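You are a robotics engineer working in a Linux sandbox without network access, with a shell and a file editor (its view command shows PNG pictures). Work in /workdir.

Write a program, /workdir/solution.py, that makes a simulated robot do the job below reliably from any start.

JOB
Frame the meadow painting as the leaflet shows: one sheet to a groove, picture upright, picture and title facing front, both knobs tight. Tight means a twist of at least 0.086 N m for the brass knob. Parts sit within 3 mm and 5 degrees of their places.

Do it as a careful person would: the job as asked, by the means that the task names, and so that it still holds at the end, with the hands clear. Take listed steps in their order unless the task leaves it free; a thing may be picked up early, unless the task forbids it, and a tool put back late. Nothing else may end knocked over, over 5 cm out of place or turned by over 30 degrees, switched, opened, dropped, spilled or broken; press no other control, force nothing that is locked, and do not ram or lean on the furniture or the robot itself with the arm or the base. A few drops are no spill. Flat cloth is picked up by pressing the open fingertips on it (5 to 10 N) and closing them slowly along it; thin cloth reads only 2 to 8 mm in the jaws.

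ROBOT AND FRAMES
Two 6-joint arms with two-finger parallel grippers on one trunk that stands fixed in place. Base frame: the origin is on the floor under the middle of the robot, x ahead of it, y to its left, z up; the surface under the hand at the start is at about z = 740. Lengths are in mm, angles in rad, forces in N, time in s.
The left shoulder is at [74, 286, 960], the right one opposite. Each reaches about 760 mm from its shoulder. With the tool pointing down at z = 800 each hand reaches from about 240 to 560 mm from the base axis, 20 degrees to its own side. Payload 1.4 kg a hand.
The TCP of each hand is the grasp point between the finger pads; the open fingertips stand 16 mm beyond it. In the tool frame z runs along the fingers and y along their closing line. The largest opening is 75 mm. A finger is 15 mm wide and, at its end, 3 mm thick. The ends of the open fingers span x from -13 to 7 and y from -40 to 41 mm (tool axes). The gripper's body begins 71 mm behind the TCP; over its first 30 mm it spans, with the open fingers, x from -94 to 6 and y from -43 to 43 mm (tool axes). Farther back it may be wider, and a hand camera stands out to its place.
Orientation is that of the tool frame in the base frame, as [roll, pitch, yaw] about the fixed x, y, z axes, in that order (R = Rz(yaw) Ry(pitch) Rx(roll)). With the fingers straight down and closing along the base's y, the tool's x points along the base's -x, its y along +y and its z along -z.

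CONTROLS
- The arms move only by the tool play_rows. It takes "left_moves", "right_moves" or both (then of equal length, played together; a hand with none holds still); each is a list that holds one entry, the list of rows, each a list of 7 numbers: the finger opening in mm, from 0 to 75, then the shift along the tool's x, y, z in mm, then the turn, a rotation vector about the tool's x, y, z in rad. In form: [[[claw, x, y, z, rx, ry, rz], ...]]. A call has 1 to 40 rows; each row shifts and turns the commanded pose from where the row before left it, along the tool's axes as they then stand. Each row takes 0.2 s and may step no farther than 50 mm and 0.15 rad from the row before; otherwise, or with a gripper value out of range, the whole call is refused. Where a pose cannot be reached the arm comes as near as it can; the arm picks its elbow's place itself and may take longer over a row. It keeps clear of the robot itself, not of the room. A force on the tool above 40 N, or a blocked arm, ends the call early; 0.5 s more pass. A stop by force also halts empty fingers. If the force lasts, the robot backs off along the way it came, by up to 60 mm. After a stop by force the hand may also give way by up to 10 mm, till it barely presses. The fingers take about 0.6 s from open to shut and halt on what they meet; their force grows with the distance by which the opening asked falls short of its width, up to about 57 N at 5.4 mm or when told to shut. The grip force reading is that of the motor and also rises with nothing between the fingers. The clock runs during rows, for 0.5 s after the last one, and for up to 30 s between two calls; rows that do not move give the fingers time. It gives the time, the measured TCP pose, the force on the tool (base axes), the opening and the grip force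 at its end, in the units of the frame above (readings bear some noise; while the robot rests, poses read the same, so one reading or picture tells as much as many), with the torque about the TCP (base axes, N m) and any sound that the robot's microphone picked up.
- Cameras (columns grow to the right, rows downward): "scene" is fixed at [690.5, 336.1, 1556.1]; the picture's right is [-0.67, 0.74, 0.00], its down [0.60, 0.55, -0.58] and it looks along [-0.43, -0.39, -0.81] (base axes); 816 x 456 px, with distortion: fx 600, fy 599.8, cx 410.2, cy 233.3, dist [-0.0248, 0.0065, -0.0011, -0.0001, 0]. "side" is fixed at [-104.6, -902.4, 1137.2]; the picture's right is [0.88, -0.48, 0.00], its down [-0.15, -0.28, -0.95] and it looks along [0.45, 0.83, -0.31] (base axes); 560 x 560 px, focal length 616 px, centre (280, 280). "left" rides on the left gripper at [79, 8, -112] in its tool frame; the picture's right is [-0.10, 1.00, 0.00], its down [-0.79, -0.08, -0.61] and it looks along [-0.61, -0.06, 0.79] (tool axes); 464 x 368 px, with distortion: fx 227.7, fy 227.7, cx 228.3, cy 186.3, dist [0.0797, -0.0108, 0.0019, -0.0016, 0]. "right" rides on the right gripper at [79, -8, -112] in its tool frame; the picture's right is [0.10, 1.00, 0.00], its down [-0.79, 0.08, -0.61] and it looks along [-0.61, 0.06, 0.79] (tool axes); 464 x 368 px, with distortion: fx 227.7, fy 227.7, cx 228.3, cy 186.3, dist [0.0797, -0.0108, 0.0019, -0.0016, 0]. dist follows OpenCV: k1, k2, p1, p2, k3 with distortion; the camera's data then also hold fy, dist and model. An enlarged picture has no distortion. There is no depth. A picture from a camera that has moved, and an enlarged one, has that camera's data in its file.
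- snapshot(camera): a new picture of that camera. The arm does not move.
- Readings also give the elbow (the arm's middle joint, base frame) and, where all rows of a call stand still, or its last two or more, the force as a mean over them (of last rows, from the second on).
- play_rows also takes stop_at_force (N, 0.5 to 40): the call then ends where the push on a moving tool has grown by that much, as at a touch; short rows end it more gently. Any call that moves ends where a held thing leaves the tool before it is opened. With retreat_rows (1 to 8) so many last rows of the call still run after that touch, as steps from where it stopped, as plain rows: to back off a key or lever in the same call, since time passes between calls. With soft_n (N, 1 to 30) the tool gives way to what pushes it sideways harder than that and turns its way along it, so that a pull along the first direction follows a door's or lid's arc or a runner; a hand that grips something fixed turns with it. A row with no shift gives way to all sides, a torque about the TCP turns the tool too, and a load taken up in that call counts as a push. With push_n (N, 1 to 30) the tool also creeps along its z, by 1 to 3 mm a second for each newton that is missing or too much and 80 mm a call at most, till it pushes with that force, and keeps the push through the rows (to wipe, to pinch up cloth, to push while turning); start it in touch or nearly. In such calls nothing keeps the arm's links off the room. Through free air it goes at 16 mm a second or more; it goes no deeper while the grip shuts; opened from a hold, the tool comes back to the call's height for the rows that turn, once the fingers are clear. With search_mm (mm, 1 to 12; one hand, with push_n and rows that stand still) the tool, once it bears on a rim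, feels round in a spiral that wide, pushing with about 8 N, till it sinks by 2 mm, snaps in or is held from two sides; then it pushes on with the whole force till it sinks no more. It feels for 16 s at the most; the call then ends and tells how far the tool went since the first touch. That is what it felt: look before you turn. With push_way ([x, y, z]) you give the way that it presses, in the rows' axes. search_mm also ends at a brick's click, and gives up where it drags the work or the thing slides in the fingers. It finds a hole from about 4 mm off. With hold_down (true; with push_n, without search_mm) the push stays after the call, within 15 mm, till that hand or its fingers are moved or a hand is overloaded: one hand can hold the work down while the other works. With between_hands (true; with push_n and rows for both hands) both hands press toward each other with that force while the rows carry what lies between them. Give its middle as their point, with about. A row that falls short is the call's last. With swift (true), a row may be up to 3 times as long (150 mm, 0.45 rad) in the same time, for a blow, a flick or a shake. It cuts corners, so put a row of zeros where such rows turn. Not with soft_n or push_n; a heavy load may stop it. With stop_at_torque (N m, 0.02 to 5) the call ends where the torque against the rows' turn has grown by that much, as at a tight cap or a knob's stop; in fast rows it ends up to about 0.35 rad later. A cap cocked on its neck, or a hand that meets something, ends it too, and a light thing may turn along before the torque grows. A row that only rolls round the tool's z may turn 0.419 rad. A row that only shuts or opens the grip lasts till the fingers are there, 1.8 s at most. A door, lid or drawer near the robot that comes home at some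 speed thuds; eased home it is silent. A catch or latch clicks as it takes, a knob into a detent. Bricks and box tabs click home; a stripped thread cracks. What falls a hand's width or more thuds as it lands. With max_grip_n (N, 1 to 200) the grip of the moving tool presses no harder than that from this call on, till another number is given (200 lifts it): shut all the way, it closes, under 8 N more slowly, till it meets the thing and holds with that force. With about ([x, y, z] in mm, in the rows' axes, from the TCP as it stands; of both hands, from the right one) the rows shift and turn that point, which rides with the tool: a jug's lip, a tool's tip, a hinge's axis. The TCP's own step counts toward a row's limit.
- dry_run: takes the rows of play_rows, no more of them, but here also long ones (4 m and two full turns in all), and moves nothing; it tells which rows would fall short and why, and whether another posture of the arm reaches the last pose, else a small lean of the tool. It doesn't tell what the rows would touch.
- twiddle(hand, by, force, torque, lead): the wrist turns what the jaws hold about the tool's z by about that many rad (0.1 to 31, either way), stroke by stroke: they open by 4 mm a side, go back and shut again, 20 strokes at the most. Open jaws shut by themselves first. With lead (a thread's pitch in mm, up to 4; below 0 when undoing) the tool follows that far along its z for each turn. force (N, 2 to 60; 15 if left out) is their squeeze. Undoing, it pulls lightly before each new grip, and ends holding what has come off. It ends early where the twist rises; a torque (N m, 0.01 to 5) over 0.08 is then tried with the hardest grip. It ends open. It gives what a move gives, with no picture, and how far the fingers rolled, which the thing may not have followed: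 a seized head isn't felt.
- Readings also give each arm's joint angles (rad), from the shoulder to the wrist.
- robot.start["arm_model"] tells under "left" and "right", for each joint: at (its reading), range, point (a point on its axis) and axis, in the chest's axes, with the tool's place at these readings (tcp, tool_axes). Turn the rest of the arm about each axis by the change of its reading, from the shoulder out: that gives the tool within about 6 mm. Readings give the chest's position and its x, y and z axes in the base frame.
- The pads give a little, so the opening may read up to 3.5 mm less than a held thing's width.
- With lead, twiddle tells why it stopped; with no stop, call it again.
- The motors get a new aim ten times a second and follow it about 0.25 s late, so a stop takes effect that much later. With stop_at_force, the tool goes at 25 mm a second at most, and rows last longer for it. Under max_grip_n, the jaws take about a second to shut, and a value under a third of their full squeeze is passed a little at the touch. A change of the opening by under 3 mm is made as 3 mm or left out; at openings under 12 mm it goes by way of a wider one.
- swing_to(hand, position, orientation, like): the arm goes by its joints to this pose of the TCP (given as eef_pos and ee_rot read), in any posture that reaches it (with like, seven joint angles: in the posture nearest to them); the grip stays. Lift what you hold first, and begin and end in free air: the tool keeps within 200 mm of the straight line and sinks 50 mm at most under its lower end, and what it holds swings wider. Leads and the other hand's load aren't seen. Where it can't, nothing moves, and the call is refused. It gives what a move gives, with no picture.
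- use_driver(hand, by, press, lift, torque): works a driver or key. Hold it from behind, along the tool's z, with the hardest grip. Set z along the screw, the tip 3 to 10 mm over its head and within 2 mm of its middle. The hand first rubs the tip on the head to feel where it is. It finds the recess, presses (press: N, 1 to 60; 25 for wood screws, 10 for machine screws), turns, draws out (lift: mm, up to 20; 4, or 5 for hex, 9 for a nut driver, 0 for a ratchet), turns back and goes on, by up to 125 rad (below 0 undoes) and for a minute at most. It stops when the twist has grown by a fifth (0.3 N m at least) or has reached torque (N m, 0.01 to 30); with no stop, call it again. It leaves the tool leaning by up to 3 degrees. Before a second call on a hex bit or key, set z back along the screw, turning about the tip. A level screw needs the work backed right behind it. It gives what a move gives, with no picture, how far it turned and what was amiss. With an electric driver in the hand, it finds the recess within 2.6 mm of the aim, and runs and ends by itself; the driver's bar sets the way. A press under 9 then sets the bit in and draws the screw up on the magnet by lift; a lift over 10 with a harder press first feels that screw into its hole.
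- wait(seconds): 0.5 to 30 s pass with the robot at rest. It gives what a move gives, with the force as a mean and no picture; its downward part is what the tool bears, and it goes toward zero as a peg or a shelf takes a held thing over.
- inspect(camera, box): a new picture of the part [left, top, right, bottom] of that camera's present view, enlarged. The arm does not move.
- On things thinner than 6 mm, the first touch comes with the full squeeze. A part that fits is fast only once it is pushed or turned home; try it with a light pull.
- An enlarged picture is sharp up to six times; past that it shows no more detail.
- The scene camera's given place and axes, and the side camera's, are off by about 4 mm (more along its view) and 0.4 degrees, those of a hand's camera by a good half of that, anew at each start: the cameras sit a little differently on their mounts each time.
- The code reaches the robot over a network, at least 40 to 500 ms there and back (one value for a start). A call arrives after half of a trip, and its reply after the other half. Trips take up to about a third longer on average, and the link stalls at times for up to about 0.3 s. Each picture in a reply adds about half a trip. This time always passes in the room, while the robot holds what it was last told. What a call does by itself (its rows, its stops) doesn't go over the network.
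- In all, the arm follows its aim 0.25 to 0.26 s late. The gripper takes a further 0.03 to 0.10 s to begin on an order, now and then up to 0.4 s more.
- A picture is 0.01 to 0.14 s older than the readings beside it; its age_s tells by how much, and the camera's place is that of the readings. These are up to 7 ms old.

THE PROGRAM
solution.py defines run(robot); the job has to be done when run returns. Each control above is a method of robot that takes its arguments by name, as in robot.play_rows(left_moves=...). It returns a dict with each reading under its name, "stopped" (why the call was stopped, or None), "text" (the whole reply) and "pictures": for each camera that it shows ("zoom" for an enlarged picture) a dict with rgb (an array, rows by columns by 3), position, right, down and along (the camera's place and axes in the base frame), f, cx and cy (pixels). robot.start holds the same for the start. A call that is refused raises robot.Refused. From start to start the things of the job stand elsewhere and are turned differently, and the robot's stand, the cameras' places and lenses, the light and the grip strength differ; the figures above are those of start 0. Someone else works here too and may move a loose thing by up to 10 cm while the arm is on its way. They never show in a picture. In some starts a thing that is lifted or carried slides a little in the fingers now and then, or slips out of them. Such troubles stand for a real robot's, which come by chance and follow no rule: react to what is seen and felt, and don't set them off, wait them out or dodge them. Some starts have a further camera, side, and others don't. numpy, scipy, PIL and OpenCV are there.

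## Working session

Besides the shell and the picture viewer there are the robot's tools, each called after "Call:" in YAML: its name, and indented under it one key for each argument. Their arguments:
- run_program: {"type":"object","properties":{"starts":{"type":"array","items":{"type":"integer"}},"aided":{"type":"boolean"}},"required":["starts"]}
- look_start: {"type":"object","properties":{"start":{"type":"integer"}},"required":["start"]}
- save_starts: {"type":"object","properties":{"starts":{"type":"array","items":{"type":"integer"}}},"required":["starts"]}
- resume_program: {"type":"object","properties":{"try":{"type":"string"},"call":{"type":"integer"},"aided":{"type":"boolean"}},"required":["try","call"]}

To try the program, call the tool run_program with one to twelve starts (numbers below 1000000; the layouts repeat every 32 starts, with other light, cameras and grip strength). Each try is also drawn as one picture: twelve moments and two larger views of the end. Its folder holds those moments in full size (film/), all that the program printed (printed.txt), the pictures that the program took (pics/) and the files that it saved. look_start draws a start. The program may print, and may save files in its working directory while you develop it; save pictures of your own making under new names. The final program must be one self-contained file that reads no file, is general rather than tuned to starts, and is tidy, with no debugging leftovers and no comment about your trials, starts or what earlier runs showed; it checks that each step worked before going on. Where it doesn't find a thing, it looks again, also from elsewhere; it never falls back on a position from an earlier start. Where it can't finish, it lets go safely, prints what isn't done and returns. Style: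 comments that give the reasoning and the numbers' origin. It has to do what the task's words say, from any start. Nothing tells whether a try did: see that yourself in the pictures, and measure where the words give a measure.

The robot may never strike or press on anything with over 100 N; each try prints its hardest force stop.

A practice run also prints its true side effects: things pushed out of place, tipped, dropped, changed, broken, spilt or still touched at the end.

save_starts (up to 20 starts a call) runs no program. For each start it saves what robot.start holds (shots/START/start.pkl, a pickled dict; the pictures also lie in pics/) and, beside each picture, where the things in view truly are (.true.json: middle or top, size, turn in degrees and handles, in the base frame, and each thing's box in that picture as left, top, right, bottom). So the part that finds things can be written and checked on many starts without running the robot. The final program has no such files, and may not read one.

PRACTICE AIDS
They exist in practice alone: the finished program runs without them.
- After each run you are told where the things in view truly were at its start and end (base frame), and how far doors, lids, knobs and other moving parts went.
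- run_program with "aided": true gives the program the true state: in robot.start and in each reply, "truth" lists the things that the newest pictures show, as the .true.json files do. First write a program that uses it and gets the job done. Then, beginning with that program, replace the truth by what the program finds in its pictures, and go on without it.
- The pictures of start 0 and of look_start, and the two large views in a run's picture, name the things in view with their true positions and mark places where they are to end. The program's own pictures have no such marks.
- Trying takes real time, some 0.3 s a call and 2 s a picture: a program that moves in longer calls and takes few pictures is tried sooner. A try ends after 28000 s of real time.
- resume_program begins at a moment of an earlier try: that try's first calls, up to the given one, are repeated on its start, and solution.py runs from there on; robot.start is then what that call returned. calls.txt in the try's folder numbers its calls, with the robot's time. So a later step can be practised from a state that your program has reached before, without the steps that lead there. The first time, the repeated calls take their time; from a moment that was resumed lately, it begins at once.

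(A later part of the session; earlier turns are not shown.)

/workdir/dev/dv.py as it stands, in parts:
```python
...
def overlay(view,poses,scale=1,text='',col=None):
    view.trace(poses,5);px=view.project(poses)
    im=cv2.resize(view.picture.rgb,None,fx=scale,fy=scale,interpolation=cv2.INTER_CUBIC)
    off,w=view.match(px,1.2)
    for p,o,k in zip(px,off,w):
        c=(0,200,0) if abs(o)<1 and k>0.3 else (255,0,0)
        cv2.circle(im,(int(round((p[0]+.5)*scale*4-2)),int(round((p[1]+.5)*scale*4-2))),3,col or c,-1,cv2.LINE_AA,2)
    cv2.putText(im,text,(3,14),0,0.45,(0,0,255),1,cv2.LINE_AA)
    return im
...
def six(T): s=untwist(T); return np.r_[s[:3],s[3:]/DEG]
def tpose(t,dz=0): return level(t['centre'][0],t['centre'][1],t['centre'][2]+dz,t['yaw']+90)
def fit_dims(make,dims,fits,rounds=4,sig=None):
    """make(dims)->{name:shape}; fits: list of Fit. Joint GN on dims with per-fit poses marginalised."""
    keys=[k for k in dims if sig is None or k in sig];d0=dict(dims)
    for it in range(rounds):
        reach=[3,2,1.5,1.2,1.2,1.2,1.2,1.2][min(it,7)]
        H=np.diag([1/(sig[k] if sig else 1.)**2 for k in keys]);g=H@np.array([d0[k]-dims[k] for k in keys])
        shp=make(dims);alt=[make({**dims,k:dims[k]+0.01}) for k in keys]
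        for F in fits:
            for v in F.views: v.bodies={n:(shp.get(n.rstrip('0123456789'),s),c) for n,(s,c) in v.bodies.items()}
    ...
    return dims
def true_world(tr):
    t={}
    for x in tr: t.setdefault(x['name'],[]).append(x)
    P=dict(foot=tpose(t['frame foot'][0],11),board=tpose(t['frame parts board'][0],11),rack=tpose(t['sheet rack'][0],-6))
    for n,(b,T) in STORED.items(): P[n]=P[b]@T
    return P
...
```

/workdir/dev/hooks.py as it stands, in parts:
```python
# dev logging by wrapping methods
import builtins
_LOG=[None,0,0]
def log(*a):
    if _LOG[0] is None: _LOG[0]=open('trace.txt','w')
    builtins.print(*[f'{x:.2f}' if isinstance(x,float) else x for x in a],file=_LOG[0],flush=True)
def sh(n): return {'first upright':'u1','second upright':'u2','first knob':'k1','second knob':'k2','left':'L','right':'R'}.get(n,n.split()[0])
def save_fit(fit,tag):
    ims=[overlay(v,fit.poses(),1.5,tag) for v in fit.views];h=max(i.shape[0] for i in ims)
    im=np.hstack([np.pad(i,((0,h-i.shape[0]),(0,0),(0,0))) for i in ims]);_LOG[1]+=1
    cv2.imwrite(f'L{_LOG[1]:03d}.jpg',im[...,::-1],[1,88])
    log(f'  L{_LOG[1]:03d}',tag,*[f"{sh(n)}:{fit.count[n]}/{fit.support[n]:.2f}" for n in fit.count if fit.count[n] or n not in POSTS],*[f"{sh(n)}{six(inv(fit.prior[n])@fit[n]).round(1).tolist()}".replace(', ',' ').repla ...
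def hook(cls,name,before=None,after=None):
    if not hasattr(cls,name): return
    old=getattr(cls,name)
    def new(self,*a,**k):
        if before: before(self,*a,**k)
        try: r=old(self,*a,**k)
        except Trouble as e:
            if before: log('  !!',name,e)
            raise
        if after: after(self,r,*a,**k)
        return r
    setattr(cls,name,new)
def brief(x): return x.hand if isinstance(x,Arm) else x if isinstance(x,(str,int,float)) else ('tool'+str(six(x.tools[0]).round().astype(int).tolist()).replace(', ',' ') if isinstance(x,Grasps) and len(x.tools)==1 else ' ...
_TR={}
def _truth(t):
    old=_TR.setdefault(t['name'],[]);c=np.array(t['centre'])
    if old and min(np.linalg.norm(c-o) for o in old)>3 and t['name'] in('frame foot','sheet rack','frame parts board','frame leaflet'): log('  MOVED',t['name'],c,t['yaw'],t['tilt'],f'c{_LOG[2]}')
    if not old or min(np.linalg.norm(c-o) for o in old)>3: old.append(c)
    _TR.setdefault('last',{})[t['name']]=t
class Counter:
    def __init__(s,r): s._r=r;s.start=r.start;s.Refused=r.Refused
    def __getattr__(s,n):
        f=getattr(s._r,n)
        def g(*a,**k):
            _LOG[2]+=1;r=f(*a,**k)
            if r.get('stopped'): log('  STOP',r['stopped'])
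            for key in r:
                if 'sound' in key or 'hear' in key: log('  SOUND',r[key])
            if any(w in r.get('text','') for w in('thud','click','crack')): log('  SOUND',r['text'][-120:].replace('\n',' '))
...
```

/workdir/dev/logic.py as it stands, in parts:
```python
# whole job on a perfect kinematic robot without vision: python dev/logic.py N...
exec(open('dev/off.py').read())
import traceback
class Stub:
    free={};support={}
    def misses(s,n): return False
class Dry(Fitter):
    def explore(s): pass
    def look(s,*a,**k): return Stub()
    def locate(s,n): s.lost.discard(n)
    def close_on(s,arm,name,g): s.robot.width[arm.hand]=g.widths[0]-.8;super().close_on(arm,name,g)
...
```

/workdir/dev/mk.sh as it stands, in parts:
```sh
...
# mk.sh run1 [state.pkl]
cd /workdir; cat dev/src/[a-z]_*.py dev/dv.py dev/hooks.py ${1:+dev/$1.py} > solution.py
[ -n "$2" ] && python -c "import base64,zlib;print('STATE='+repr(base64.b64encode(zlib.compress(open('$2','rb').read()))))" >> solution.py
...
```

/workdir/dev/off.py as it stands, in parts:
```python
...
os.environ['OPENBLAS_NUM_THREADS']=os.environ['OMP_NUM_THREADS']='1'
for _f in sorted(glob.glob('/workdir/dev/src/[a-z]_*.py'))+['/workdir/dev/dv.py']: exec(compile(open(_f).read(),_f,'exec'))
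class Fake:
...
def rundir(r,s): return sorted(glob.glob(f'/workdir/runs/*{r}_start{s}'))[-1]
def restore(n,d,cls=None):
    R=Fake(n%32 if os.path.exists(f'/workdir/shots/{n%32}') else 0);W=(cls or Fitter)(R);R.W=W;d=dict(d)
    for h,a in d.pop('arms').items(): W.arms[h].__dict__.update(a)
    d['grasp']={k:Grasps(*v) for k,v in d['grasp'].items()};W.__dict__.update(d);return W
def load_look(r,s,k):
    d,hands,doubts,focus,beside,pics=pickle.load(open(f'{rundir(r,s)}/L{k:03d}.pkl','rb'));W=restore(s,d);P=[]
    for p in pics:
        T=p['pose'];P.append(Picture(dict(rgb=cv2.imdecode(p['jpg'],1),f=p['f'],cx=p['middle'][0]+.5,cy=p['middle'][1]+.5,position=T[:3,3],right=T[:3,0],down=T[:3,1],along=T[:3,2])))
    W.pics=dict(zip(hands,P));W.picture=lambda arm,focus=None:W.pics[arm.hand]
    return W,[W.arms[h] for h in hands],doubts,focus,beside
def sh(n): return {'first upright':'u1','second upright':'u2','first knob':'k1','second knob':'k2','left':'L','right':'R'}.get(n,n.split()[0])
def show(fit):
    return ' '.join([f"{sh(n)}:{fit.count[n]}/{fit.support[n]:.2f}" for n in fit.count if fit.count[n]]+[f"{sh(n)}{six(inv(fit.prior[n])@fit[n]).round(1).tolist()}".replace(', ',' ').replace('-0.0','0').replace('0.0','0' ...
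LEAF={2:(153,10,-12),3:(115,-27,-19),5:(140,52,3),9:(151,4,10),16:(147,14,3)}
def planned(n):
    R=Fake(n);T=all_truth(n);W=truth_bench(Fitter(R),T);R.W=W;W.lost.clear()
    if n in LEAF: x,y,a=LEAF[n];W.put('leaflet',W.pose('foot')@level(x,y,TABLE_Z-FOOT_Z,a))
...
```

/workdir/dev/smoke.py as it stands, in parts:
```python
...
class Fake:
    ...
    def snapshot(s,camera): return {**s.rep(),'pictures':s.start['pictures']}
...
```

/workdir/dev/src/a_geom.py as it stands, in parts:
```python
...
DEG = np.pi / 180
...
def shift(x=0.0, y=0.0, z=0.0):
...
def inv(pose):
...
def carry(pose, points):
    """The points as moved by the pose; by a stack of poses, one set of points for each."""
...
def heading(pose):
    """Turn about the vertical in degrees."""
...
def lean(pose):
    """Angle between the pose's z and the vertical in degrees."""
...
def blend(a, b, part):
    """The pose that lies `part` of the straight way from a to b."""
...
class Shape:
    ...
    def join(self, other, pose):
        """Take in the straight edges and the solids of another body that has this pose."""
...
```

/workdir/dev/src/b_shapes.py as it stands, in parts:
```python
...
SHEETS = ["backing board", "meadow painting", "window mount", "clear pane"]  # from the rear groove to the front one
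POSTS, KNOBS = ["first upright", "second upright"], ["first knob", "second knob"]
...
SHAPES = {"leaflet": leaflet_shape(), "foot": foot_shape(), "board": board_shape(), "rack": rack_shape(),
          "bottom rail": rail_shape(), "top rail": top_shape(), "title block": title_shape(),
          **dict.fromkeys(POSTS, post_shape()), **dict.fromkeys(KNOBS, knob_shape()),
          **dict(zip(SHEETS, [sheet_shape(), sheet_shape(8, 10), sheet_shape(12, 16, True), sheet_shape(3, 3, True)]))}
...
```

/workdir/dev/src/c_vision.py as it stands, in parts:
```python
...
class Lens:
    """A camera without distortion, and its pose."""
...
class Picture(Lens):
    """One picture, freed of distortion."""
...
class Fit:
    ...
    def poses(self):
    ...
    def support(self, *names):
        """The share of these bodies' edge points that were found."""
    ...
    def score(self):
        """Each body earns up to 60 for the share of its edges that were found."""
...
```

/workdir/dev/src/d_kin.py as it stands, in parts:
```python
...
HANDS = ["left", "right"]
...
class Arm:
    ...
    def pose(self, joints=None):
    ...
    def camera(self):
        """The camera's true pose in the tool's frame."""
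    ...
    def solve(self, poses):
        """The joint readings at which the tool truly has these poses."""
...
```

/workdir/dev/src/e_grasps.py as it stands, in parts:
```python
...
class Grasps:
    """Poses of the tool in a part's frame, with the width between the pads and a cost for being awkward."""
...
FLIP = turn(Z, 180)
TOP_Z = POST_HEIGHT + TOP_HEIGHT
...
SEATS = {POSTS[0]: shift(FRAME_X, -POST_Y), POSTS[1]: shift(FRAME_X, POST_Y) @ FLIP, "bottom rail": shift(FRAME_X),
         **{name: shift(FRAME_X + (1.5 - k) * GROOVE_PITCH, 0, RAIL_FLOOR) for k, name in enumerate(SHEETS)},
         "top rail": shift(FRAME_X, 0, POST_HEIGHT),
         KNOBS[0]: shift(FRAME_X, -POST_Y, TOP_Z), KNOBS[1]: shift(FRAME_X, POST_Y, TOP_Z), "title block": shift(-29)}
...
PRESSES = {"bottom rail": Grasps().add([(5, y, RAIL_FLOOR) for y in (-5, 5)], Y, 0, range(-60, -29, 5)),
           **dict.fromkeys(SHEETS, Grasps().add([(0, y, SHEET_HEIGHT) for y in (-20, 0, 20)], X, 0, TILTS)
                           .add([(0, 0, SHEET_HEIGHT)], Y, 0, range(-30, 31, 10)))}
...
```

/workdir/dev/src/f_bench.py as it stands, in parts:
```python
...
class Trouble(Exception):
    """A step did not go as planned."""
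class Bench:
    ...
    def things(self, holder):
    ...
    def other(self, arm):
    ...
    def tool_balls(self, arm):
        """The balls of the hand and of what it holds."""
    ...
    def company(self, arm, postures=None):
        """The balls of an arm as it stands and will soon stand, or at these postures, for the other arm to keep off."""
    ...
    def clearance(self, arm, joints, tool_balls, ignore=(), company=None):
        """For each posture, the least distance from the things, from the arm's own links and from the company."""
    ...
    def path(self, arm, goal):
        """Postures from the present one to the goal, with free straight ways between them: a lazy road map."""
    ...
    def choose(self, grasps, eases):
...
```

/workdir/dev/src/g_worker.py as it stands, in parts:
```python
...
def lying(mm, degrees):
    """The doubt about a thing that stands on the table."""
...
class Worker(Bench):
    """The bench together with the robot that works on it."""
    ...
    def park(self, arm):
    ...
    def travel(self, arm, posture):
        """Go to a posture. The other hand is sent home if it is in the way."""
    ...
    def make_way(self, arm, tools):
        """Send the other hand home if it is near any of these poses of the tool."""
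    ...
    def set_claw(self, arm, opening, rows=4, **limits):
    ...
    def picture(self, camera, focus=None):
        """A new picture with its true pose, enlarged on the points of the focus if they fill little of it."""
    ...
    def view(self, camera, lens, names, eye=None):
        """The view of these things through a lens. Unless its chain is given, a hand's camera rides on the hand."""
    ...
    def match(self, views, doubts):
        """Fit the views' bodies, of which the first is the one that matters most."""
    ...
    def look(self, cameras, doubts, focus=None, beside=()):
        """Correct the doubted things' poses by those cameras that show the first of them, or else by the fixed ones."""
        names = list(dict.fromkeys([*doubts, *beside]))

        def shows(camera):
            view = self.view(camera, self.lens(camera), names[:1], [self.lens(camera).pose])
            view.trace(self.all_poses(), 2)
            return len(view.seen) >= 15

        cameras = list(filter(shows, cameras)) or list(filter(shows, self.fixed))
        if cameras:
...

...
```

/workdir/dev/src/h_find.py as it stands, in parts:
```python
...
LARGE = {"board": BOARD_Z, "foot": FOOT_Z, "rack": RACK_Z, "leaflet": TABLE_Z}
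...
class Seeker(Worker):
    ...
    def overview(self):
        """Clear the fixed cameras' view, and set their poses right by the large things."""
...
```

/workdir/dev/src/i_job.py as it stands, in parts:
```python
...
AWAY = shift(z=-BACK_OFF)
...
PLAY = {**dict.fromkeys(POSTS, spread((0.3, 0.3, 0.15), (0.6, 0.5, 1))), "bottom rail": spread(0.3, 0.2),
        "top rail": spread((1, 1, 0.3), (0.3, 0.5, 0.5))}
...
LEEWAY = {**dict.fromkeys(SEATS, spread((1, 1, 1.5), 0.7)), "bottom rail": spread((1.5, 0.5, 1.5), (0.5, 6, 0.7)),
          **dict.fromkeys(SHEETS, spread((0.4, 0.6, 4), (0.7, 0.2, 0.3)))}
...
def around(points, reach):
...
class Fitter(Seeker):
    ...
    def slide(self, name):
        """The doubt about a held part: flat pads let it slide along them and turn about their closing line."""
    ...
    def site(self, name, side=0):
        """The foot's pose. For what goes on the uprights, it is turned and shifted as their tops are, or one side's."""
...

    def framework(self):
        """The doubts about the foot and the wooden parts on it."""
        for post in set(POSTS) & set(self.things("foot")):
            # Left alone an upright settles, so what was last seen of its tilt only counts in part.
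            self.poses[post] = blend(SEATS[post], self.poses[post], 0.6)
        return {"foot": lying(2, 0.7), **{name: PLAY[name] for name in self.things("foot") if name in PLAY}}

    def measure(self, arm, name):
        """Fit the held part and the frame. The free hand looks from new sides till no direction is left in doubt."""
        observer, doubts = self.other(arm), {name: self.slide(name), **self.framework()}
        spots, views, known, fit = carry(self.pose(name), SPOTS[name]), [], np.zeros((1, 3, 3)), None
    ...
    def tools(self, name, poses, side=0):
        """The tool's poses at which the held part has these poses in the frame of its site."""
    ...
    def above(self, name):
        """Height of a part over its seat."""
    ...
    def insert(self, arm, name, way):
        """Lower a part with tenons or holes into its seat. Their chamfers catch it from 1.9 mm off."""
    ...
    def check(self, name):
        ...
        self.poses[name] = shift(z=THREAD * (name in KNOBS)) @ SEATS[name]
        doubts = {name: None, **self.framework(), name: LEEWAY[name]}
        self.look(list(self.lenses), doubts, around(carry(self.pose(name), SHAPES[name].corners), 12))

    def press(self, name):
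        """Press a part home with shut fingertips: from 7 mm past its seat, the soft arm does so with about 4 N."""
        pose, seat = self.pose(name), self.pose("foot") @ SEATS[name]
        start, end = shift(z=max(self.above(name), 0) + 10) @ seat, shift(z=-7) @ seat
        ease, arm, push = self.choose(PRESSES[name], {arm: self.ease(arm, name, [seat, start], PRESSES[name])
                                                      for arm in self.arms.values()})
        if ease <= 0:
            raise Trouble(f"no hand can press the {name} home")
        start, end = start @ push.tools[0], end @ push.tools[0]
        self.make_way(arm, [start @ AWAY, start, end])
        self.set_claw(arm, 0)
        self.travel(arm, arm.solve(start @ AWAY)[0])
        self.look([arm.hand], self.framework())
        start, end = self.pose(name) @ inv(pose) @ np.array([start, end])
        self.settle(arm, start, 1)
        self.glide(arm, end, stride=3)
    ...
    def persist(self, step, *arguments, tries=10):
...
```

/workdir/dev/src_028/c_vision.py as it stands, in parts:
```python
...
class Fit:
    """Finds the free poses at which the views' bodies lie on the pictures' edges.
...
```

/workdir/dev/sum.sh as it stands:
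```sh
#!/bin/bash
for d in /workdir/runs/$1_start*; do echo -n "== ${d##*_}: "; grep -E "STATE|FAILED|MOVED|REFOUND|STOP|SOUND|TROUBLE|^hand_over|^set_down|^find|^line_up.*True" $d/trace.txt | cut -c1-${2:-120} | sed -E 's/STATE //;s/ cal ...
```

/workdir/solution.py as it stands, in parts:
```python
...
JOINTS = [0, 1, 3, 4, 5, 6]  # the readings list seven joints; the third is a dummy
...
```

View /workdir/start0/pics/000_scene.png

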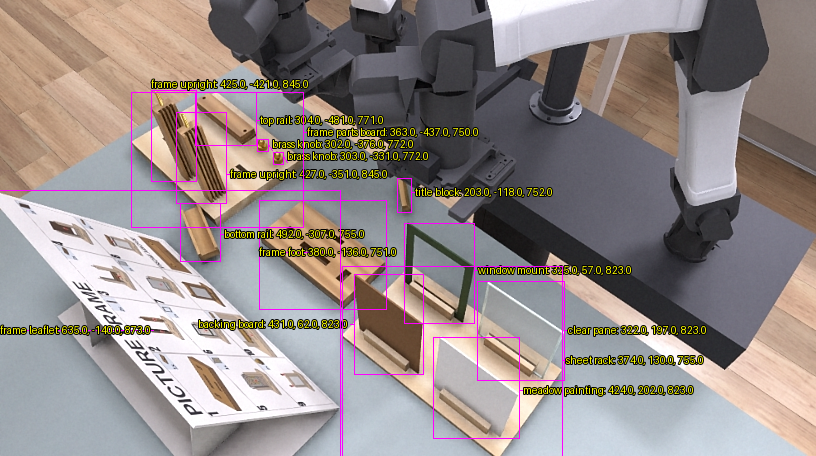

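```bash
cd /workdir && python - <<'E'
import sys;sys.path.insert(0,'dev');from sub import sub
sub('i_job.py','''    def framework(self):
        """The doubts about the foot and the wooden parts on it."""
        for post in set(POSTS) & set(self.things("foot")):
            # Left alone an upright settles, so what was last seen of its tilt only counts in part.
            self.poses[post] = blend(SEATS[post], self.poses[post], 0.6)
        return {"foot": lying(2, 0.7), **{name: PLAY[name] for name in self.things("foot") if name in PLAY}}
''','''    def framework(self, name, doubt):
        """This doubt about a part, and the doubts about the foot and the other wooden parts on it."""
        for post in set(POSTS) & set(self.things("foot")):
            # Left alone an upright settles, so what was last seen of its tilt only counts in part.
            self.poses[post] = blend(SEATS[post], self.poses[post], 0.6)
        others = [part for part in self.things("foot") if part in PLAY and part != name]
        return {name: doubt, "foot": lying(2, 0.7), **{part: PLAY[part] for part in others}}
''')
sub('i_job.py','{name: self.slide(name), **self.framework()}','self.framework(name, self.slide(name))')
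sub('i_job.py','''        doubts = {name: None, **self.framework(), name: LEEWAY[name]}
        self.look(list(self.lenses), doubts, around(carry(self.pose(name), SHAPES[name].corners), 12))
''','''        focus = around(carry(self.pose(name), SHAPES[name].corners), 12)
        self.look(self.lenses, self.framework(name, LEEWAY[name]), focus)
''')
sub('i_job.py','''        pose, seat = self.pose(name), self.pose("foot") @ SEATS[name]
        start, end = shift(z=max(self.above(name), 0) + 10) @ seat, shift(z=-7) @ seat
        ease, arm, push = self.choose(PRESSES[name], {arm: self.ease(arm, name, [seat, start], PRESSES[name])
                                                      for arm in self.arms.values()})
        if ease <= 0:
            raise Trouble(f"no hand can press the {name} home")
        start, end = start @ push.tools[0], end @ push.tools[0]
        self.make_way(arm, [start @ AWAY, start, end])
        self.set_claw(arm, 0)
        self.travel(arm, arm.solve(start @ AWAY)[0])
        self.look([arm.hand], self.framework())
        start, end = self.pose(name) @ inv(pose) @ np.array([start, end])
''','''        way = np.array([shift(z=z) @ SEATS[name] for z in (-7, 0, max(self.above(name), 0) + 10)])
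        ease, arm, push = self.choose(PRESSES[name], {arm: self.ease(arm, name, self.pose("foot") @ way[1:], PRESSES[name])
                                                      for arm in self.arms.values()})
        if ease <= 0:
            raise Trouble(f"no hand can press the {name} home")
        end, _, start = self.pose("foot") @ way @ push.tools[0]
        self.make_way(arm, [start @ AWAY, start, end])
        self.set_claw(arm, 0)
        self.travel(arm, arm.solve(start @ AWAY)[0])
        self.look([arm.hand], self.framework(name, LEEWAY[name]))
        end, _, start = self.pose("foot") @ way @ push.tools[0]
''')
s=open('dev/dv.py').read()
s=s.replace("off,w=view.match(px,1.2)","off,w=view.match(1.2)")
a=s.index('def fit_dims');b=s.index('def true_world')
open('dev/fit_dims_old.py','w').write(s[a:b])
s=s[:a]+'''def sh(n): return {'first upright':'u1','second upright':'u2','first knob':'k1','second knob':'k2','left':'L','right':'R'}.get(n,n.split()[0] if not n.startswith('picture') else 'p'+n[-1])
def vec(v,d=1): return str(np.round(v,d).tolist()).replace(', ',' ').replace('-0.0','0').replace('0.0 ','0 ').replace('0.0]','0]')
def show(fit,every=False):
    return ' '.join([f"{sh(n)}:{fit.count[n]}/{fit.support(n):.2f}" for n in fit.count if fit.count[n] or n==fit.bodies[0]]+[f"{sh(n)}{vec(six(inv(fit.prior[n])@fit[n]))}" for n in fit.free if every or n in(fit.bodies[0],'foot')])
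def fit_image(fit,tag='',scale=1.5):
    ims=[overlay(v,fit.poses(),scale*368/v.picture.rgb.shape[0],tag) for v in fit.views];h=max(i.shape[0] for i in ims)
    return np.hstack([np.pad(i,((0,h-i.shape[0]),(0,0),(0,0))) for i in ims])
def get_state(W):
    d={k:v for k,v in W.__dict__.items() if k not in('robot','reply')};d['arms']={h:a.__dict__ for h,a in W.arms.items()}
    d['lenses']={h:a.__dict__ for h,a in W.lenses.items()}
    d['grasp']={k:(g.tools,g.widths,g.costs,g.fits) for k,g in W.grasp.items()};return d
def blank(cls,d):
    o=cls.__new__(cls);o.__dict__.update(d);return o
def set_state(d,robot,cls=None):
    d=dict(d);d['arms']={h:blank(Arm,{'ahead':[],**a}) for h,a in d['arms'].items()}
    d['grasp']={k:Grasps(*v) for k,v in d['grasp'].items()}
    if 'lenses' in d: d['lenses']={h:blank(Lens,a) for h,a in d['lenses'].items()}
    return blank(cls or Fitter,{**d,'robot':robot,'reply':robot and robot.start})
'''+s[b:]
open('dev/dv.py','w').write(s)

open('dev/hooks.py','w').write('''# dev logging by wrapping methods
import builtins
_LOG=[None,0,0]
def log(*a):
    if _LOG[0] is None: _LOG[0]=open('trace.txt','w')
    builtins.print(*[f'{x:.2f}' if isinstance(x,float) else vec(x) if isinstance(x,np.ndarray) else x for x in a],file=_LOG[0],flush=True)
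def save_fit(fit,tag):
    _LOG[1]+=1;cv2.imwrite(f'L{_LOG[1]:03d}.jpg',fit_image(fit,tag)[...,::-1],[1,85])
    log(f'  L{_LOG[1]:03d}',tag,show(fit))
def hook(cls,name,before=None,after=None):
    if not hasattr(cls,name): return
    old=getattr(cls,name)
    def new(self,*a,**k):
        if before: before(self,*a,**k)
        r=old(self,*a,**k)
        if after: after(self,r,*a,**k)
        return r
    setattr(cls,name,new)
def brief(x): return x.hand if isinstance(x,Arm) else x if isinstance(x,(str,int,float)) else ('tool'+vec(six(x.tools[0]).round().astype(int)) if isinstance(x,Grasps) and len(x.tools)==1 else '')
_TR={};_NOW={}
TNAME={'foot':'frame foot','board':'frame parts board','rack':'sheet rack','leaflet':'frame leaflet',**dict.fromkeys(POSTS,'frame upright'),**dict.fromkeys(KNOBS,'brass knob')}
TMID={'foot':(0,0,-11),'bottom rail':(0,0,5),'top rail':(0,0,10),'title block':(0,0,4),**dict.fromkeys(POSTS,(0,3,84.5)),**dict.fromkeys(KNOBS,(0,0,10.8)),**dict.fromkeys(SHEETS,(0,0,74))}
def _truth(ts):
    for t in ts:
        old=_TR.setdefault(t['name'],[]);c=np.array(t['centre'])
        if old and min(np.linalg.norm(c-o) for o in old)>3 and t['name'] in('frame foot','sheet rack','frame parts board','frame leaflet'): log('  MOVED',t['name'],c,t['yaw'],t['tilt'],f'c{_LOG[2]}')
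        if not old or min(np.linalg.norm(c-o) for o in old)>3: old.append(c)
    for n in {t['name'] for t in ts}:
        new=[t for t in ts if t['name']==n]
        _NOW[n]=new+[t for t in _NOW.get(n,[]) if n in('frame upright','brass knob') and len(new)<2 and np.linalg.norm(np.subtract(t['centre'],new[0]['centre']))>30][:1]
def truth_of(W,name):
    c=carry(W.pose(name),TMID.get(name,(SHAPES[name].corners.min(0)+SHAPES[name].corners.max(0))/2));ts=_NOW.get(TNAME.get(name,name))
    return c,ts and min(ts,key=lambda t:np.linalg.norm(c-t['centre']))
def truth_err(W,name,base='foot'):
    (c,t),(c0,t0)=truth_of(W,name),truth_of(W,base)
    if not(t and t0): return ''
    return f"err{vec(((c-t['centre'])-(c0-t0['centre']))@W.pose('foot')[:3,:3])} tilt{lean(W.pose(name)):.0f}/{t['tilt']}"
class Counter:
    def __init__(s,r): s._r=r;s.start=r.start;s.Refused=r.Refused
    def __getattr__(s,n):
        f=getattr(s._r,n)
        def g(*a,**k):
            _LOG[2]+=1;r=f(*a,**k)
            if r.get('stopped'): log('  STOP',r['stopped'])
            for key in r:
                if 'sound' in key or 'hear' in key: log('  SOUND',r[key])
            if any(w in r.get('text','') for w in('thud','click','crack')): log('  SOUND',r['text'][-120:].replace('\\n',' '))
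            _truth(r.get('truth') or [])
            return r
        return g
_view=Worker.view
def _view2(s,camera,lens,names,eye=None):
    v=_view(s,camera,lens,names,eye);v.how=(camera,list(names),eye,{h:(a.joints,a.slack) for h,a in s.arms.items()});return v
Worker.view=_view2
def _match(s,fit,views,doubts):
    save_fit(fit,'+'.join(v.how[0][:2] for v in views))
    pics=[dict(how=v.how,png=cv2.imencode('.png',v.picture.rgb)[1],f=v.picture.f,middle=v.picture.middle,pose=v.picture.pose) for v in views]
    pickle.dump((get_state(s),doubts,pics,_NOW),open(f'L{_LOG[1]:03d}.pkl','wb'))
hook(Worker,'match',after=_match)
hook(Worker,'settle',after=lambda s,r,arm,pose,tol,point=(0,0,0),run_up=(),rounds=0:log('  settle',tol,carry(pose,point)-carry(arm.pose(),point),'trim',arm.trim,f'c{_LOG[2]}'))
hook(Worker,'sight',after=lambda s,r,arm,*a:log('  sight',arm.hand,*[f"{x[2]}{vec(six(inv(arm.pose()@arm.camera())@s.pose(x[2])@x[3]))}" for x in r]))
def _flaws(s,r,*a):
    for a in s.arms.values(): log('flaws',a.hand,a.flaws[0]/DEG,a.flaws[3,:3],a.flaws[3,3:]/DEG,a.flaws[4,:3])
    log('bases',*[six(s.pose(n))[[0,1,5]] for n in('foot','board','rack')])
hook(Worker,'survey',after=_flaws)
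for _n in ('take','hand_over','set_down','fit_part','insert','thread','let_go','park','screw','draw_foot','locate','recover','retreat','fetch_early','press','tighten','finish'):
    hook(Fitter,_n,before=(lambda n:lambda s,*a,**k:log(n,*[brief(x) for x in (*a,*k.values())],f'c{_LOG[2]}'))(_n))
hook(Bench,'path',after=lambda s,r,arm,goal:r is None and log('  nopath',arm.hand,s.clearance(arm,np.array([arm.joints,goal]),s.tool_balls(arm),company=s.company(s.other(arm)))))
def _at(s,name):
    T=inv(s.site(name)@SEATS[name])@s.pose(name)
    return six(T@(FLIP if name.endswith('rail') and abs(heading(T))>90 else np.eye(4)))
hook(Fitter,'measure',after=lambda s,r,arm,name:log('    at',sh(name),_at(s,name),truth_err(s,name),f'c{_LOG[2]}'))
hook(Fitter,'check',after=lambda s,r,name:log('    sits',sh(name),_at(s,name),truth_err(s,name),f'c{_LOG[2]}'))
hook(Fitter,'lag',after=lambda s,r,arm,*a:log('  lag',float(r),arm.pose()[:3,3]-arm.pose(arm.goal)[:3,3],s.reply[arm.hand+'_contact_force']))
hook(Fitter,'close_on',after=lambda s,r,arm,name,g:log('  width',s.reply[arm.hand+'_gripper_width'],'of',g.widths[0],s.reply[arm.hand+'_grip_force'],six(s.poses[name]@g.tools[0])))
def load_state(robot,blob):
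    import base64,zlib
    d,n=pickle.loads(zlib.decompress(base64.b64decode(blob)));_LOG[2]=n
    W=set_state(d,robot)
    if 'lenses' not in d:
        W.lenses={}
        for c in('scene','side','left','right'):
            try: W.lenses[c]=Lens(robot.snapshot(camera=c)['pictures'][c])
            except robot.Refused: pass
        W.fixed=[c for c in W.lenses if c not in HANDS];W.overview()
    return W
def save_state(W,tag):
    pickle.dump((get_state(W),_LOG[2]),open(f'state_{_LOG[2]}.pkl','wb'));log('STATE',tag,'call',_LOG[2],f'cpu{time.process_time():.0f}')
hook(Fitter,'knob_gap',after=lambda s,r,arm,name:log('    gap',float(r),truth_err(s,name,'top rail')))
hook(Fitter,'above',after=lambda s,r,*a:log('  above',float(r)))
def _tq(s,r,arm,*a,**k):
    if arm.claw==0 and not s.things(arm.hand) and abs(arm.opening-17)<4: log('    tq',s.reply[arm.hand+'_grip_force'],s.reply[arm.hand+'_ft_torque'][2])
hook(Worker,'glide',after=_tq)
hook(Fitter,'bring',before=lambda s,name:save_state(s,name))
def _err(s,name):
    c,t=truth_of(s,name);P=s.pose(name)
    return f"{c.round()} h{heading(P):.0f} lean{lean(P):.0f} truth {t and (t['centre'],t['yaw']+90,t['tilt'])}"
hook(Seeker,'confirm',after=lambda s,r,name,pose:log('  confirm',name,r,six(pose.astype(float)).round(),'->',_err(s,name),s.holder[name],f'c{_LOG[2]}'))
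hook(Seeker,'suspects',after=lambda s,r,name,middle,ov:r and log('  suspects',middle[:2].round(),*[f"{l:.2f}@{p[0,3]:.0f},{p[1,3]:.0f}" for l,p in r[:3]]))
hook(Worker,'survey',before=lambda s:[log('scan',n,_err(s,n)) for n in LARGE])
_solve=Fit.solve
def _solve2(self,*a):
    f=_solve(self,*a)
    if sys._getframe(1).f_code.co_name=='confirm':
        n=next(iter(f.free));_CF.append(f);log('    rival',f"{f.count[n]}/{f.support(n):.2f} s{f.score():.1f}",six(f[n]).round())
    return f
Fit.solve=_solve2;_CF=[]
def _cf(s,r,name,pose):
    if _CF: f=max([f for f in _CF if f.views[0].picture is _CF[-1].views[0].picture],key=Fit.score);save_fit(f,'confirm');_CF.clear()
hook(Seeker,'confirm',after=_cf)
def print(*a): log('TROUBLE' if str(a[0]).startswith('Trouble') else 'PRINT',*a,f'c{_LOG[2]}')
_run=run
def run(robot):
    import traceback,builtins
    R=Counter(robot);_truth(robot.start.get('truth') or [])
    try:
        if 'STATE' in globals(): dev_resume(load_state(R,STATE))
        else: dev_main(R)
    except Exception as e: log('FAILED',*traceback.format_exc().split('\\n')[-9:]);builtins.print('crash',repr(e)[:150])
    log('END',f'c{_LOG[2]}',f'cpu{time.process_time():.0f}')
def dev_main(R): _run(R)
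def dev_resume(W):
    for name in SEATS:
        if W.holder[name]!='foot' or name in KNOBS and W.poses[name][2,3]>TOP_Z+1: W.persist(W.bring,name)
    for a in W.arms.values(): W.park(a)
''')
s=open('dev/off.py').read()
a=s.index('def restore');b=s.index('LEAF=')
s=s[:a]+'''def load_look(r,s,k):
    """-> W, views, doubts, truth"""
    d,doubts,pics,now=pickle.load(open(f'{rundir(r,s)}/L{k:03d}.pkl','rb'));W=set_state(d,None);views=[]
    keep={h:(a.joints,a.slack) for h,a in W.arms.items()}
    for p in pics:
        T=p['pose'];P=Picture(dict(rgb=cv2.imdecode(p['png'],1),f=p['f'],cx=p['middle'][0]+.5,cy=p['middle'][1]+.5,position=T[:3,3],right=T[:3,0],down=T[:3,1],along=T[:3,2]))
        cam,names,eye,arms=p['how']
        for h,(j,sl) in arms.items(): W.arms[h].joints,W.arms[h].slack=j,sl
        views.append(W.view(cam,P,names,eye))
    for h,(j,sl) in keep.items(): W.arms[h].joints,W.arms[h].slack=j,sl
    return W,views,doubts,now
'''+s[b:]
open('dev/off.py','w').write(s)
s=open('dev/logic.py').read()
s=s.replace('''class Stub:
    free={};support={}
    def misses(s,n): return False
''','').replace("    def look(s,*a,**k): return Stub()\n","    def look(s,*a,**k): pass\n    def measure(s,*a): pass\n")
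open('dev/logic.py','w').write(s)
E
. dev/env; (python dev/logic.py 1 3 & python dev/logic.py 15 16; wait)
```

```text
15 OK 13s calls 270 rows 2317 hand:r:window set_:l:title
1 OK 17s calls 292 rows 2502 hand:r:u2 hand:l:window set_:r:title
16 OK 20s calls 275 rows 2390 hand:r:u2 hand:l:backing
3 OK 20s calls 295 rows 2633 hand:r:u2 hand:l:meadow hand:r:meadow hand:l:window set_:r:title
```

```bash
cd /workdir && cat > dev/mk.sh <<'E'
#!/bin/bash
# mk.sh [runX|-] [RUN:START:CALL ...]   (several states may be embedded; the matching one is used)
cd /workdir; r=$1; shift; [ "$r" = "-" ] && r=
cat dev/src/[a-z]_*.py dev/dv.py dev/hooks.py ${r:+dev/$r.py} > solution.py
[ -n "$1" ] && python -c "
import base64,zlib,sys,glob
def f(a):
    r,s,c=a.split(':');return base64.b64encode(zlib.compress(open(sorted(glob.glob(f'runs/*{r}*start{s}/state_{c}.pkl')+glob.glob(f'runs/*{r}*start{s}_*/state_{c}.pkl'))[-1],'rb').read()))
print('STATE='+repr([f(a) for a in sys.argv[1:]]))" "$@" >> solution.py
python -m py_compile solution.py
E
python - <<'E'
s=open('dev/hooks.py').read()
s=s.replace('''    d,n=pickle.loads(zlib.decompress(base64.b64decode(blob)));_LOG[2]=n
''','''    ds=[pickle.loads(zlib.decompress(base64.b64decode(b))) for b in blob]
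    d,n=min(ds,key=lambda e:sum(np.abs(np.array(robot.start[h+'_joint angles'])[JOINTS]-e[0]['arms'][h]['joints']).sum() for h in HANDS));_LOG[2]=n
''')
s=s.replace("if 'STATE' in globals():","if 'STATE' in globals() and robot.start['time_s']>1:")
open('dev/hooks.py','w').write(s)
E
. dev/env; dev/mk.sh - 028:15:324 028:1:204 028:15:764 && timeout 500 python dev/smoke.py 1 45; python - <<'E'
import pickle
d,n=pickle.load(open('/workdir/runs/028_start15/state_324.pkl','rb'));print(d.keys(), d['arms']['left'].keys(), d['arms']['left']['joints'])
E
sed -n 322,326p runs/028_start15/calls.txt | cut -c1-200
```

```text
crash KeyError('enough')
ot[0 0.3 0.7 0.1 0 0] rack[0 0.5 0.1 0.1 0 0]
  sight left foot[0 0.2 0.6 0.1 0 0] board[0.4 0.5 0.1 -0.1 0 0.1] rack[0 0.4 0 0.1 0 0]
park left c24
  sight right foot[2.5 8.7 7.8 -0.8 -1.4 -1.5] board[-0.8 11.3 8.6 -0.8 -1.2 -1.8]
  sight right foot[-1.1 4.8 4.7 1.0 0.5 0.4] board[-4.6 7.1 6.0 1.1 0.8 0.1]
  sight right foot[-0.4 2.4 3.0 0.5 0.3 0.2] board[-3.2 4.2 3.5 0.6 0.5 0]
  sight right foot[1.4 0.1 0.7 0.2 0 0.2] board[-1.5 2.2 1.5 0.3 0.2 0]
  sight right foot[1.2 -0.1 0.7 0.1 0 0.1] board[-1.3 1.9 1.3 0.3 0.2 0]
  sight right foot[1.1 -0.2 0.6 0.1 0 0.1] board[-1.4 1.9 1.3 0.3 0.2 0]
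  sight right foot[1.1 -0.1 0.7 0.1 0 0.1] board[-1.3 1.6 1.2 0.2 0.2 0]
  sight right foot[1.1 -0.1 0.7 0.1 0 0.1] board[-1.1 1.5 1.0 0.2 0.2 0]
  sight right foot[0.8 -0.2 0.7 0 0 0.1] board[-1.1 1.4 0.9 0.2 0.1 0]
park right c43
flaws left [0.7 0.2 0.4 1.3 -0.7 -2.6] [-2.9 -0.4 -0.2] [0 -0.8 0] [-0.1 -0.2 -0.1]
flaws right [0.2 0.1 -0.1 -0.7 1.0 0.6] [3.4 0.5 -0.1] [0 -0.8 0] [0.1 0.2 0.6]
bases [450.2 -35.0 -4.4] [437.4 -290.6 1.8] [422.3 228.6 9.2]
locate board c44
FAILED                  ~^^^^^^^^   File "/workdir/dev/smoke.py", line 19, in inspect     def inspect(s,camera,box): return {**s.rep(),'pictures':{'zoom':s.start['pictures'][camera]}}                                          ~~~~~^^   File "/workdir/dev/smoke.py", line 11, in rep     if s.n>int(sys.argv[2]): raise KeyError('enough')                              ^^^^^^^^^^^^^^^^^^^^^^^^ KeyError: 'enough' 
END c46 cpu18

dict_keys(['arms', 'poses', 'holder', 'lost', 'random', 'fixed', 'grasp']) dict_keys(['hand', 'at', 'range', 'points', 'axes', 'tool', 'outward', 'wrist', 'screws', 'weights', 'limbs', 'flaws', 'slack', 'aim', 'joints', 'goal', 'trim', 'trail', 'eye', 'lens', 'claw', 'opening']) [ 0.8968093   0.36489521  1.57740217  0.45044693  1.42299828 -1.75618216]
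322 692.1 s play_rows
323 692.4 s inspect
324 692.9 s inspect
325 697.1 s play_rows
326 701.8 s play_rows
```

Call:
resume_program:
  try: "028_start15"
  call: 324
  aided: true

```text
start 15: the program ran to its end; ended at 820 s after 67 calls; force stops 0; side effects: frame mount is still touched; picture: runs/029_start15/film.png
truly, at the start (base frame, mm): frame foot middle [445.0, -140.0, 751.0], turned -90.0 degrees; frame upright middle [505.0, -336.0, 845.0], turned -102.0 degrees; frame upright middle [490.0, -404.0, 845.0], turned -102.0 degrees; bottom rail middle [337.0, -230.0, 759.0], turned 117.0 degrees; top rail middle [359.0, -441.0, 771.0], turned -102.0 degrees; title block middle [282.0, -53.0, 752.0], turned 73.0 degrees; clear pane middle [378.0, 185.0, 823.0], turned -78.0 degrees; window mount middle [404.0, 48.0, 823.0], turned -78.0 degrees; meadow painting middle [478.0, 207.0, 823.0], turned -78.0 degrees; backing board middle [508.0, 70.0, 823.0], turned -78.0 degrees; brass knob middle [387.0, -293.0, 772.0], turned -102.0 degrees; brass knob middle [377.0, -337.0, 772.0], turned -102.0 degrees; sheet rack middle [441.0, 127.0, 755.0], turned -78.0 degrees; frame parts board middle [426.0, -409.0, 750.0], turned -102.0 degrees; frame leaflet middle [690.0, -144.0, 873.0], turned -85.0 degrees
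truly, at the end (base frame, mm): frame foot middle [445.0, -140.0, 751.0], turned -90.0 degrees; frame upright middle [459.0, -201.0, 846.0], turned -91.0 degrees; frame upright middle [459.0, -79.0, 846.0], turned 90.0 degrees; bottom rail middle [460.0, -140.0, 767.0], turned -90.0 degrees; top rail middle [359.0, -441.0, 771.0], turned -102.0 degrees; title block middle [282.0, -53.0, 752.0], turned 73.0 degrees; clear pane middle [375.0, 184.0, 823.0], turned -78.0 degrees; window mount middle [318.0, 89.0, 1046.0], turned -62.0 degrees; meadow painting middle [463.0, -139.0, 850.0], turned -90.0 degrees; backing board middle [468.0, -141.0, 850.0], turned -90.0 degrees; brass knob middle [387.0, -293.0, 772.0], turned -102.0 degrees; brass knob middle [377.0, -337.0, 772.0], turned -102.0 degrees; sheet rack middle [440.0, 127.0, 755.0], turned -78.0 degrees
crash KeyError('right')
```

```bash
cd /workdir; ls -d runs/* | tail -2; dev/sum.sh 029
```

```text
runs/028_start3
runs/029_start15
== start15: meadow painting 332 cpu2;window mount 378 cpu14;HO;FAILED     self.believe(self.match([self.view(camera, self.picture(camera, focus), names) for camera in cameras], doubts;
```

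```bash
cd /workdir && cat runs/029_start15/trace.txt | cut -c1-260; tail -2 runs/029_start15/trace.txt | cut -c260-900
```

```text
park left c328
park right c329
STATE meadow painting call 332 cpu2
take left meadow painting tool[0 9 145 84 84 -59] c332
  L001 le rack:96/0.76 rack[-0.3 0 0 0 0 0]
  settle 1.50 [0.4 -0.2 0.9] trim [-0.6 -1.2 0] c337
  settle 1.00 [-0.3 0.4 -0.9] trim [-0.6 -1.2 0] c338
  width 1.00 of 2.00 55.40 [-0.6 0 -0.7 0 0.3 0]
fit_part left meadow painting c340
  L002 ri+sc+si meadow:342/0.59 foot:233/0.97 u1:368/0.97 u2:356/0.96 bottom:115/0.91 meadow[-0.2 -0.6 0.4 0 0.1 0.1] foot[0 1.1 0 0 0 -0.2]
    at meadow [-29.8 1.0 152.9 0.4 0.3 0.1] err[-0.3 -1.1 0.9] tilt0/0 c344
thread left meadow painting   112.00 c344
  settle 0.70 [0.5 0 0.3] trim [0.2 -0.5 2.4] c347
  L003 ri+sc+si meadow:336/0.57 foot:193/1.00 u1:379/0.95 u2:387/0.92 bottom:134/0.93 meadow[0.1 -0.2 -0.4 0.1 -0.1 0] foot[0.5 0 0 0 0 0]
    at meadow [-1.0 -2.9 150.5 -4.5 0.2 0.2] err[0.3 -1.1 0.3] tilt5/5 c350
  settle 0.70 [-0.1 0.2 1.1] trim [0.8 -0.8 -0.3] c354
  lag -1.18 [0.8 -1.3 -1.2] [0.9, -0.5, 0.8]
  settle 0.70 [0 0.3 -1.3] trim [0.8 -0.4 5.6] c360
  L004 ri+sc+si meadow:310/0.56 foot:219/1.00 u1:372/0.94 u2:399/0.92 bottom:153/0.96 meadow[0.1 0 0.2 0.1 0 0] foot[-0.2 -0.2 0 0 0 0]
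    at meadow [-0.2 1.4 144.1 -4.5 0.3 0.4] err[0.3 -0.7 -0.1] tilt4/5 c363
  settle 0.70 [-0.1 -0.2 0.2] trim [0.4 -0.8 4.5] c365
  lag 2.27 [-0.5 -2.0 2.3] [-4.6, 2.9, -1.5]
  L005 ri+sc+si meadow:284/0.56 foot:249/1.00 u1:393/0.96 u2:414/0.96 bottom:156/0.95 meadow[0.4 0.4 0.1 0.1 -0.1 0.2] foot[-0.7 -0.6 0 0 0 0.1]
  L006 ri+sc+si+ri meadow:479/0.64 foot:249/1.00 u1:504/0.93 u2:421/0.90 bottom:152/0.90 meadow[-0.1 0.2 0.1 -0.1 0.1 0] foot[-0.9 0 0 0 0 0]
    at meadow [-0.2 0.8 129.9 -1.3 0.3 0.3] err[-0.6 -1.4 -0.1] tilt1/1 c372
let_go left meadow painting foot 14 c373
  L007 sc+si+ri meadow:308/0.68 foot:317/0.99 u1:358/0.90 u2:212/0.88 bottom:272/0.96 meadow[0.2 0 0.2 0 0.3 0] foot[-0.2 -0.4 0 0 0 0.1]
    sits meadow [-0.1 0.6 0.2 0 0.3 -0.1] err[-0.3 -1.2 0.2] tilt0/0 c378
STATE window mount call 378 cpu14
take right window mount tool[0 -27 151 -116 116 21] c378
park left c378
  L008 ri rack:294/0.70 rack[-0.5 0.9 0 0 0 0.3]
  settle 1.50 [-0.3 -0.2 -1.0] trim [0 0 0] c383
  settle 1.00 [-0.4 0.7 1.0] trim [-1.0 0.4 -2.1] c385
  width 1.00 of 2.00 55.00 [-1.6 0 -1.5 0 0 0]
hand_over right window mount tool[0 51 143 77 77 -64]  c387
FAILED     self.believe(self.match([self.view(camera, self.picture(camera, focus), names) for camera in cameras], doubts))                              ~~~~~~~~~^^^^^^^^^^^^^^^^^^^^^^^^^^^^^^^^^^^^^^^^^^^^   File "solution.py", line 2467, in _view2     v=_view
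END c391 cpu16
w(s,camera,lens,names,eye);v.how=(camera,list(names),eye,{h:(a.joints,a.slack) for h,a in s.arms.items()});return v   File "solution.py", line 1544, in view     return View(lens, eye, {name: (SHAPES[name], self.chain(name)) for name in names}, screens)                                    ~~~~~~^^^^^^ KeyError: 'right' 
```

```bash
cd /workdir && tail -3 runs/029_start15/calls.txt; head -2 runs/029_start15/calls.txt; python - <<'E'
import sys;sys.path.insert(0,'dev');from sub import sub
sub('g_worker.py','names = list(dict.fromkeys([*doubts, *beside]))','names = [name for name in dict.fromkeys([*doubts, *beside]) if name in SHAPES]')
E
dev/mk.sh - 029:15:378 028:1:204 028:13:225 028:3:293
```

```text
389 815.6 s play_rows
390 819.7 s play_rows
391 820.0 s snapshot
1 0.2 s snapshot
2 0.7 s snapshot
```

Call:
resume_program:
  try: "029_start15"
  call: 378
  aided: true

```text
start 15: the program ran to its end; ended at 2513 s after 629 calls; force stops 0; side effects: none; picture: runs/030_start15/film.png
truly, at the start (base frame, mm): frame foot middle [445.0, -140.0, 751.0], turned -90.0 degrees; frame upright middle [505.0, -336.0, 845.0], turned -102.0 degrees; frame upright middle [490.0, -404.0, 845.0], turned -102.0 degrees; bottom rail middle [337.0, -230.0, 759.0], turned 117.0 degrees; top rail middle [359.0, -441.0, 771.0], turned -102.0 degrees; title block middle [282.0, -53.0, 752.0], turned 73.0 degrees; clear pane middle [378.0, 185.0, 823.0], turned -78.0 degrees; window mount middle [404.0, 48.0, 823.0], turned -78.0 degrees; meadow painting middle [478.0, 207.0, 823.0], turned -78.0 degrees; backing board middle [508.0, 70.0, 823.0], turned -78.0 degrees; brass knob middle [387.0, -293.0, 772.0], turned -102.0 degrees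; brass knob middle [377.0, -337.0, 772.0], turned -102.0 degrees; sheet rack middle [441.0, 127.0, 755.0], turned -78.0 degrees; frame parts board middle [426.0, -409.0, 750.0], turned -102.0 degrees; frame leaflet middle [690.0, -144.0, 873.0], turned -85.0 degrees
truly, at the end (base frame, mm): frame foot middle [447.0, -140.0, 751.0], turned -91.0 degrees; frame upright middle [460.0, -201.0, 847.0], turned -92.0 degrees; frame upright middle [461.0, -79.0, 847.0], turned 88.0 degrees; bottom rail middle [461.0, -140.0, 767.0], turned -91.0 degrees; top rail middle [460.0, -140.0, 929.0], turned -91.0 degrees; title block middle [417.0, -140.0, 766.0], turned -91.0 degrees; clear pane middle [451.0, -141.0, 850.0], turned -90.0 degrees; window mount middle [457.0, -141.0, 850.0], turned -90.0 degrees; meadow painting middle [464.0, -141.0, 850.0], turned -90.0 degrees; backing board middle [470.0, -141.0, 850.0], turned -90.0 degrees; brass knob middle [460.0, -204.0, 950.0], turned 139.0 degrees; brass knob middle [461.0, -77.0, 950.0], turned 18.0 degrees; frame parts board middle [426.0, -409.0, 750.0], turned -102.0 degrees; sheet rack middle [440.0, 127.0, 755.0], turned -78.0 degrees
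```

```bash
cd /workdir; dev/sum.sh 030
```

```text
== start15: window mount 378 cpu1;HO;clear pane 431 cpu10;top rail 479 cpu22;first knob 517 cpu30;second knob 714 cpu41;title block 879 cpu51;SD;TROUBLE Trouble: the title block did not go in. c941;title block 943 cpu72;TROUBLE Trouble: the title block did not go in. c970;title block 972 cpu95;
```

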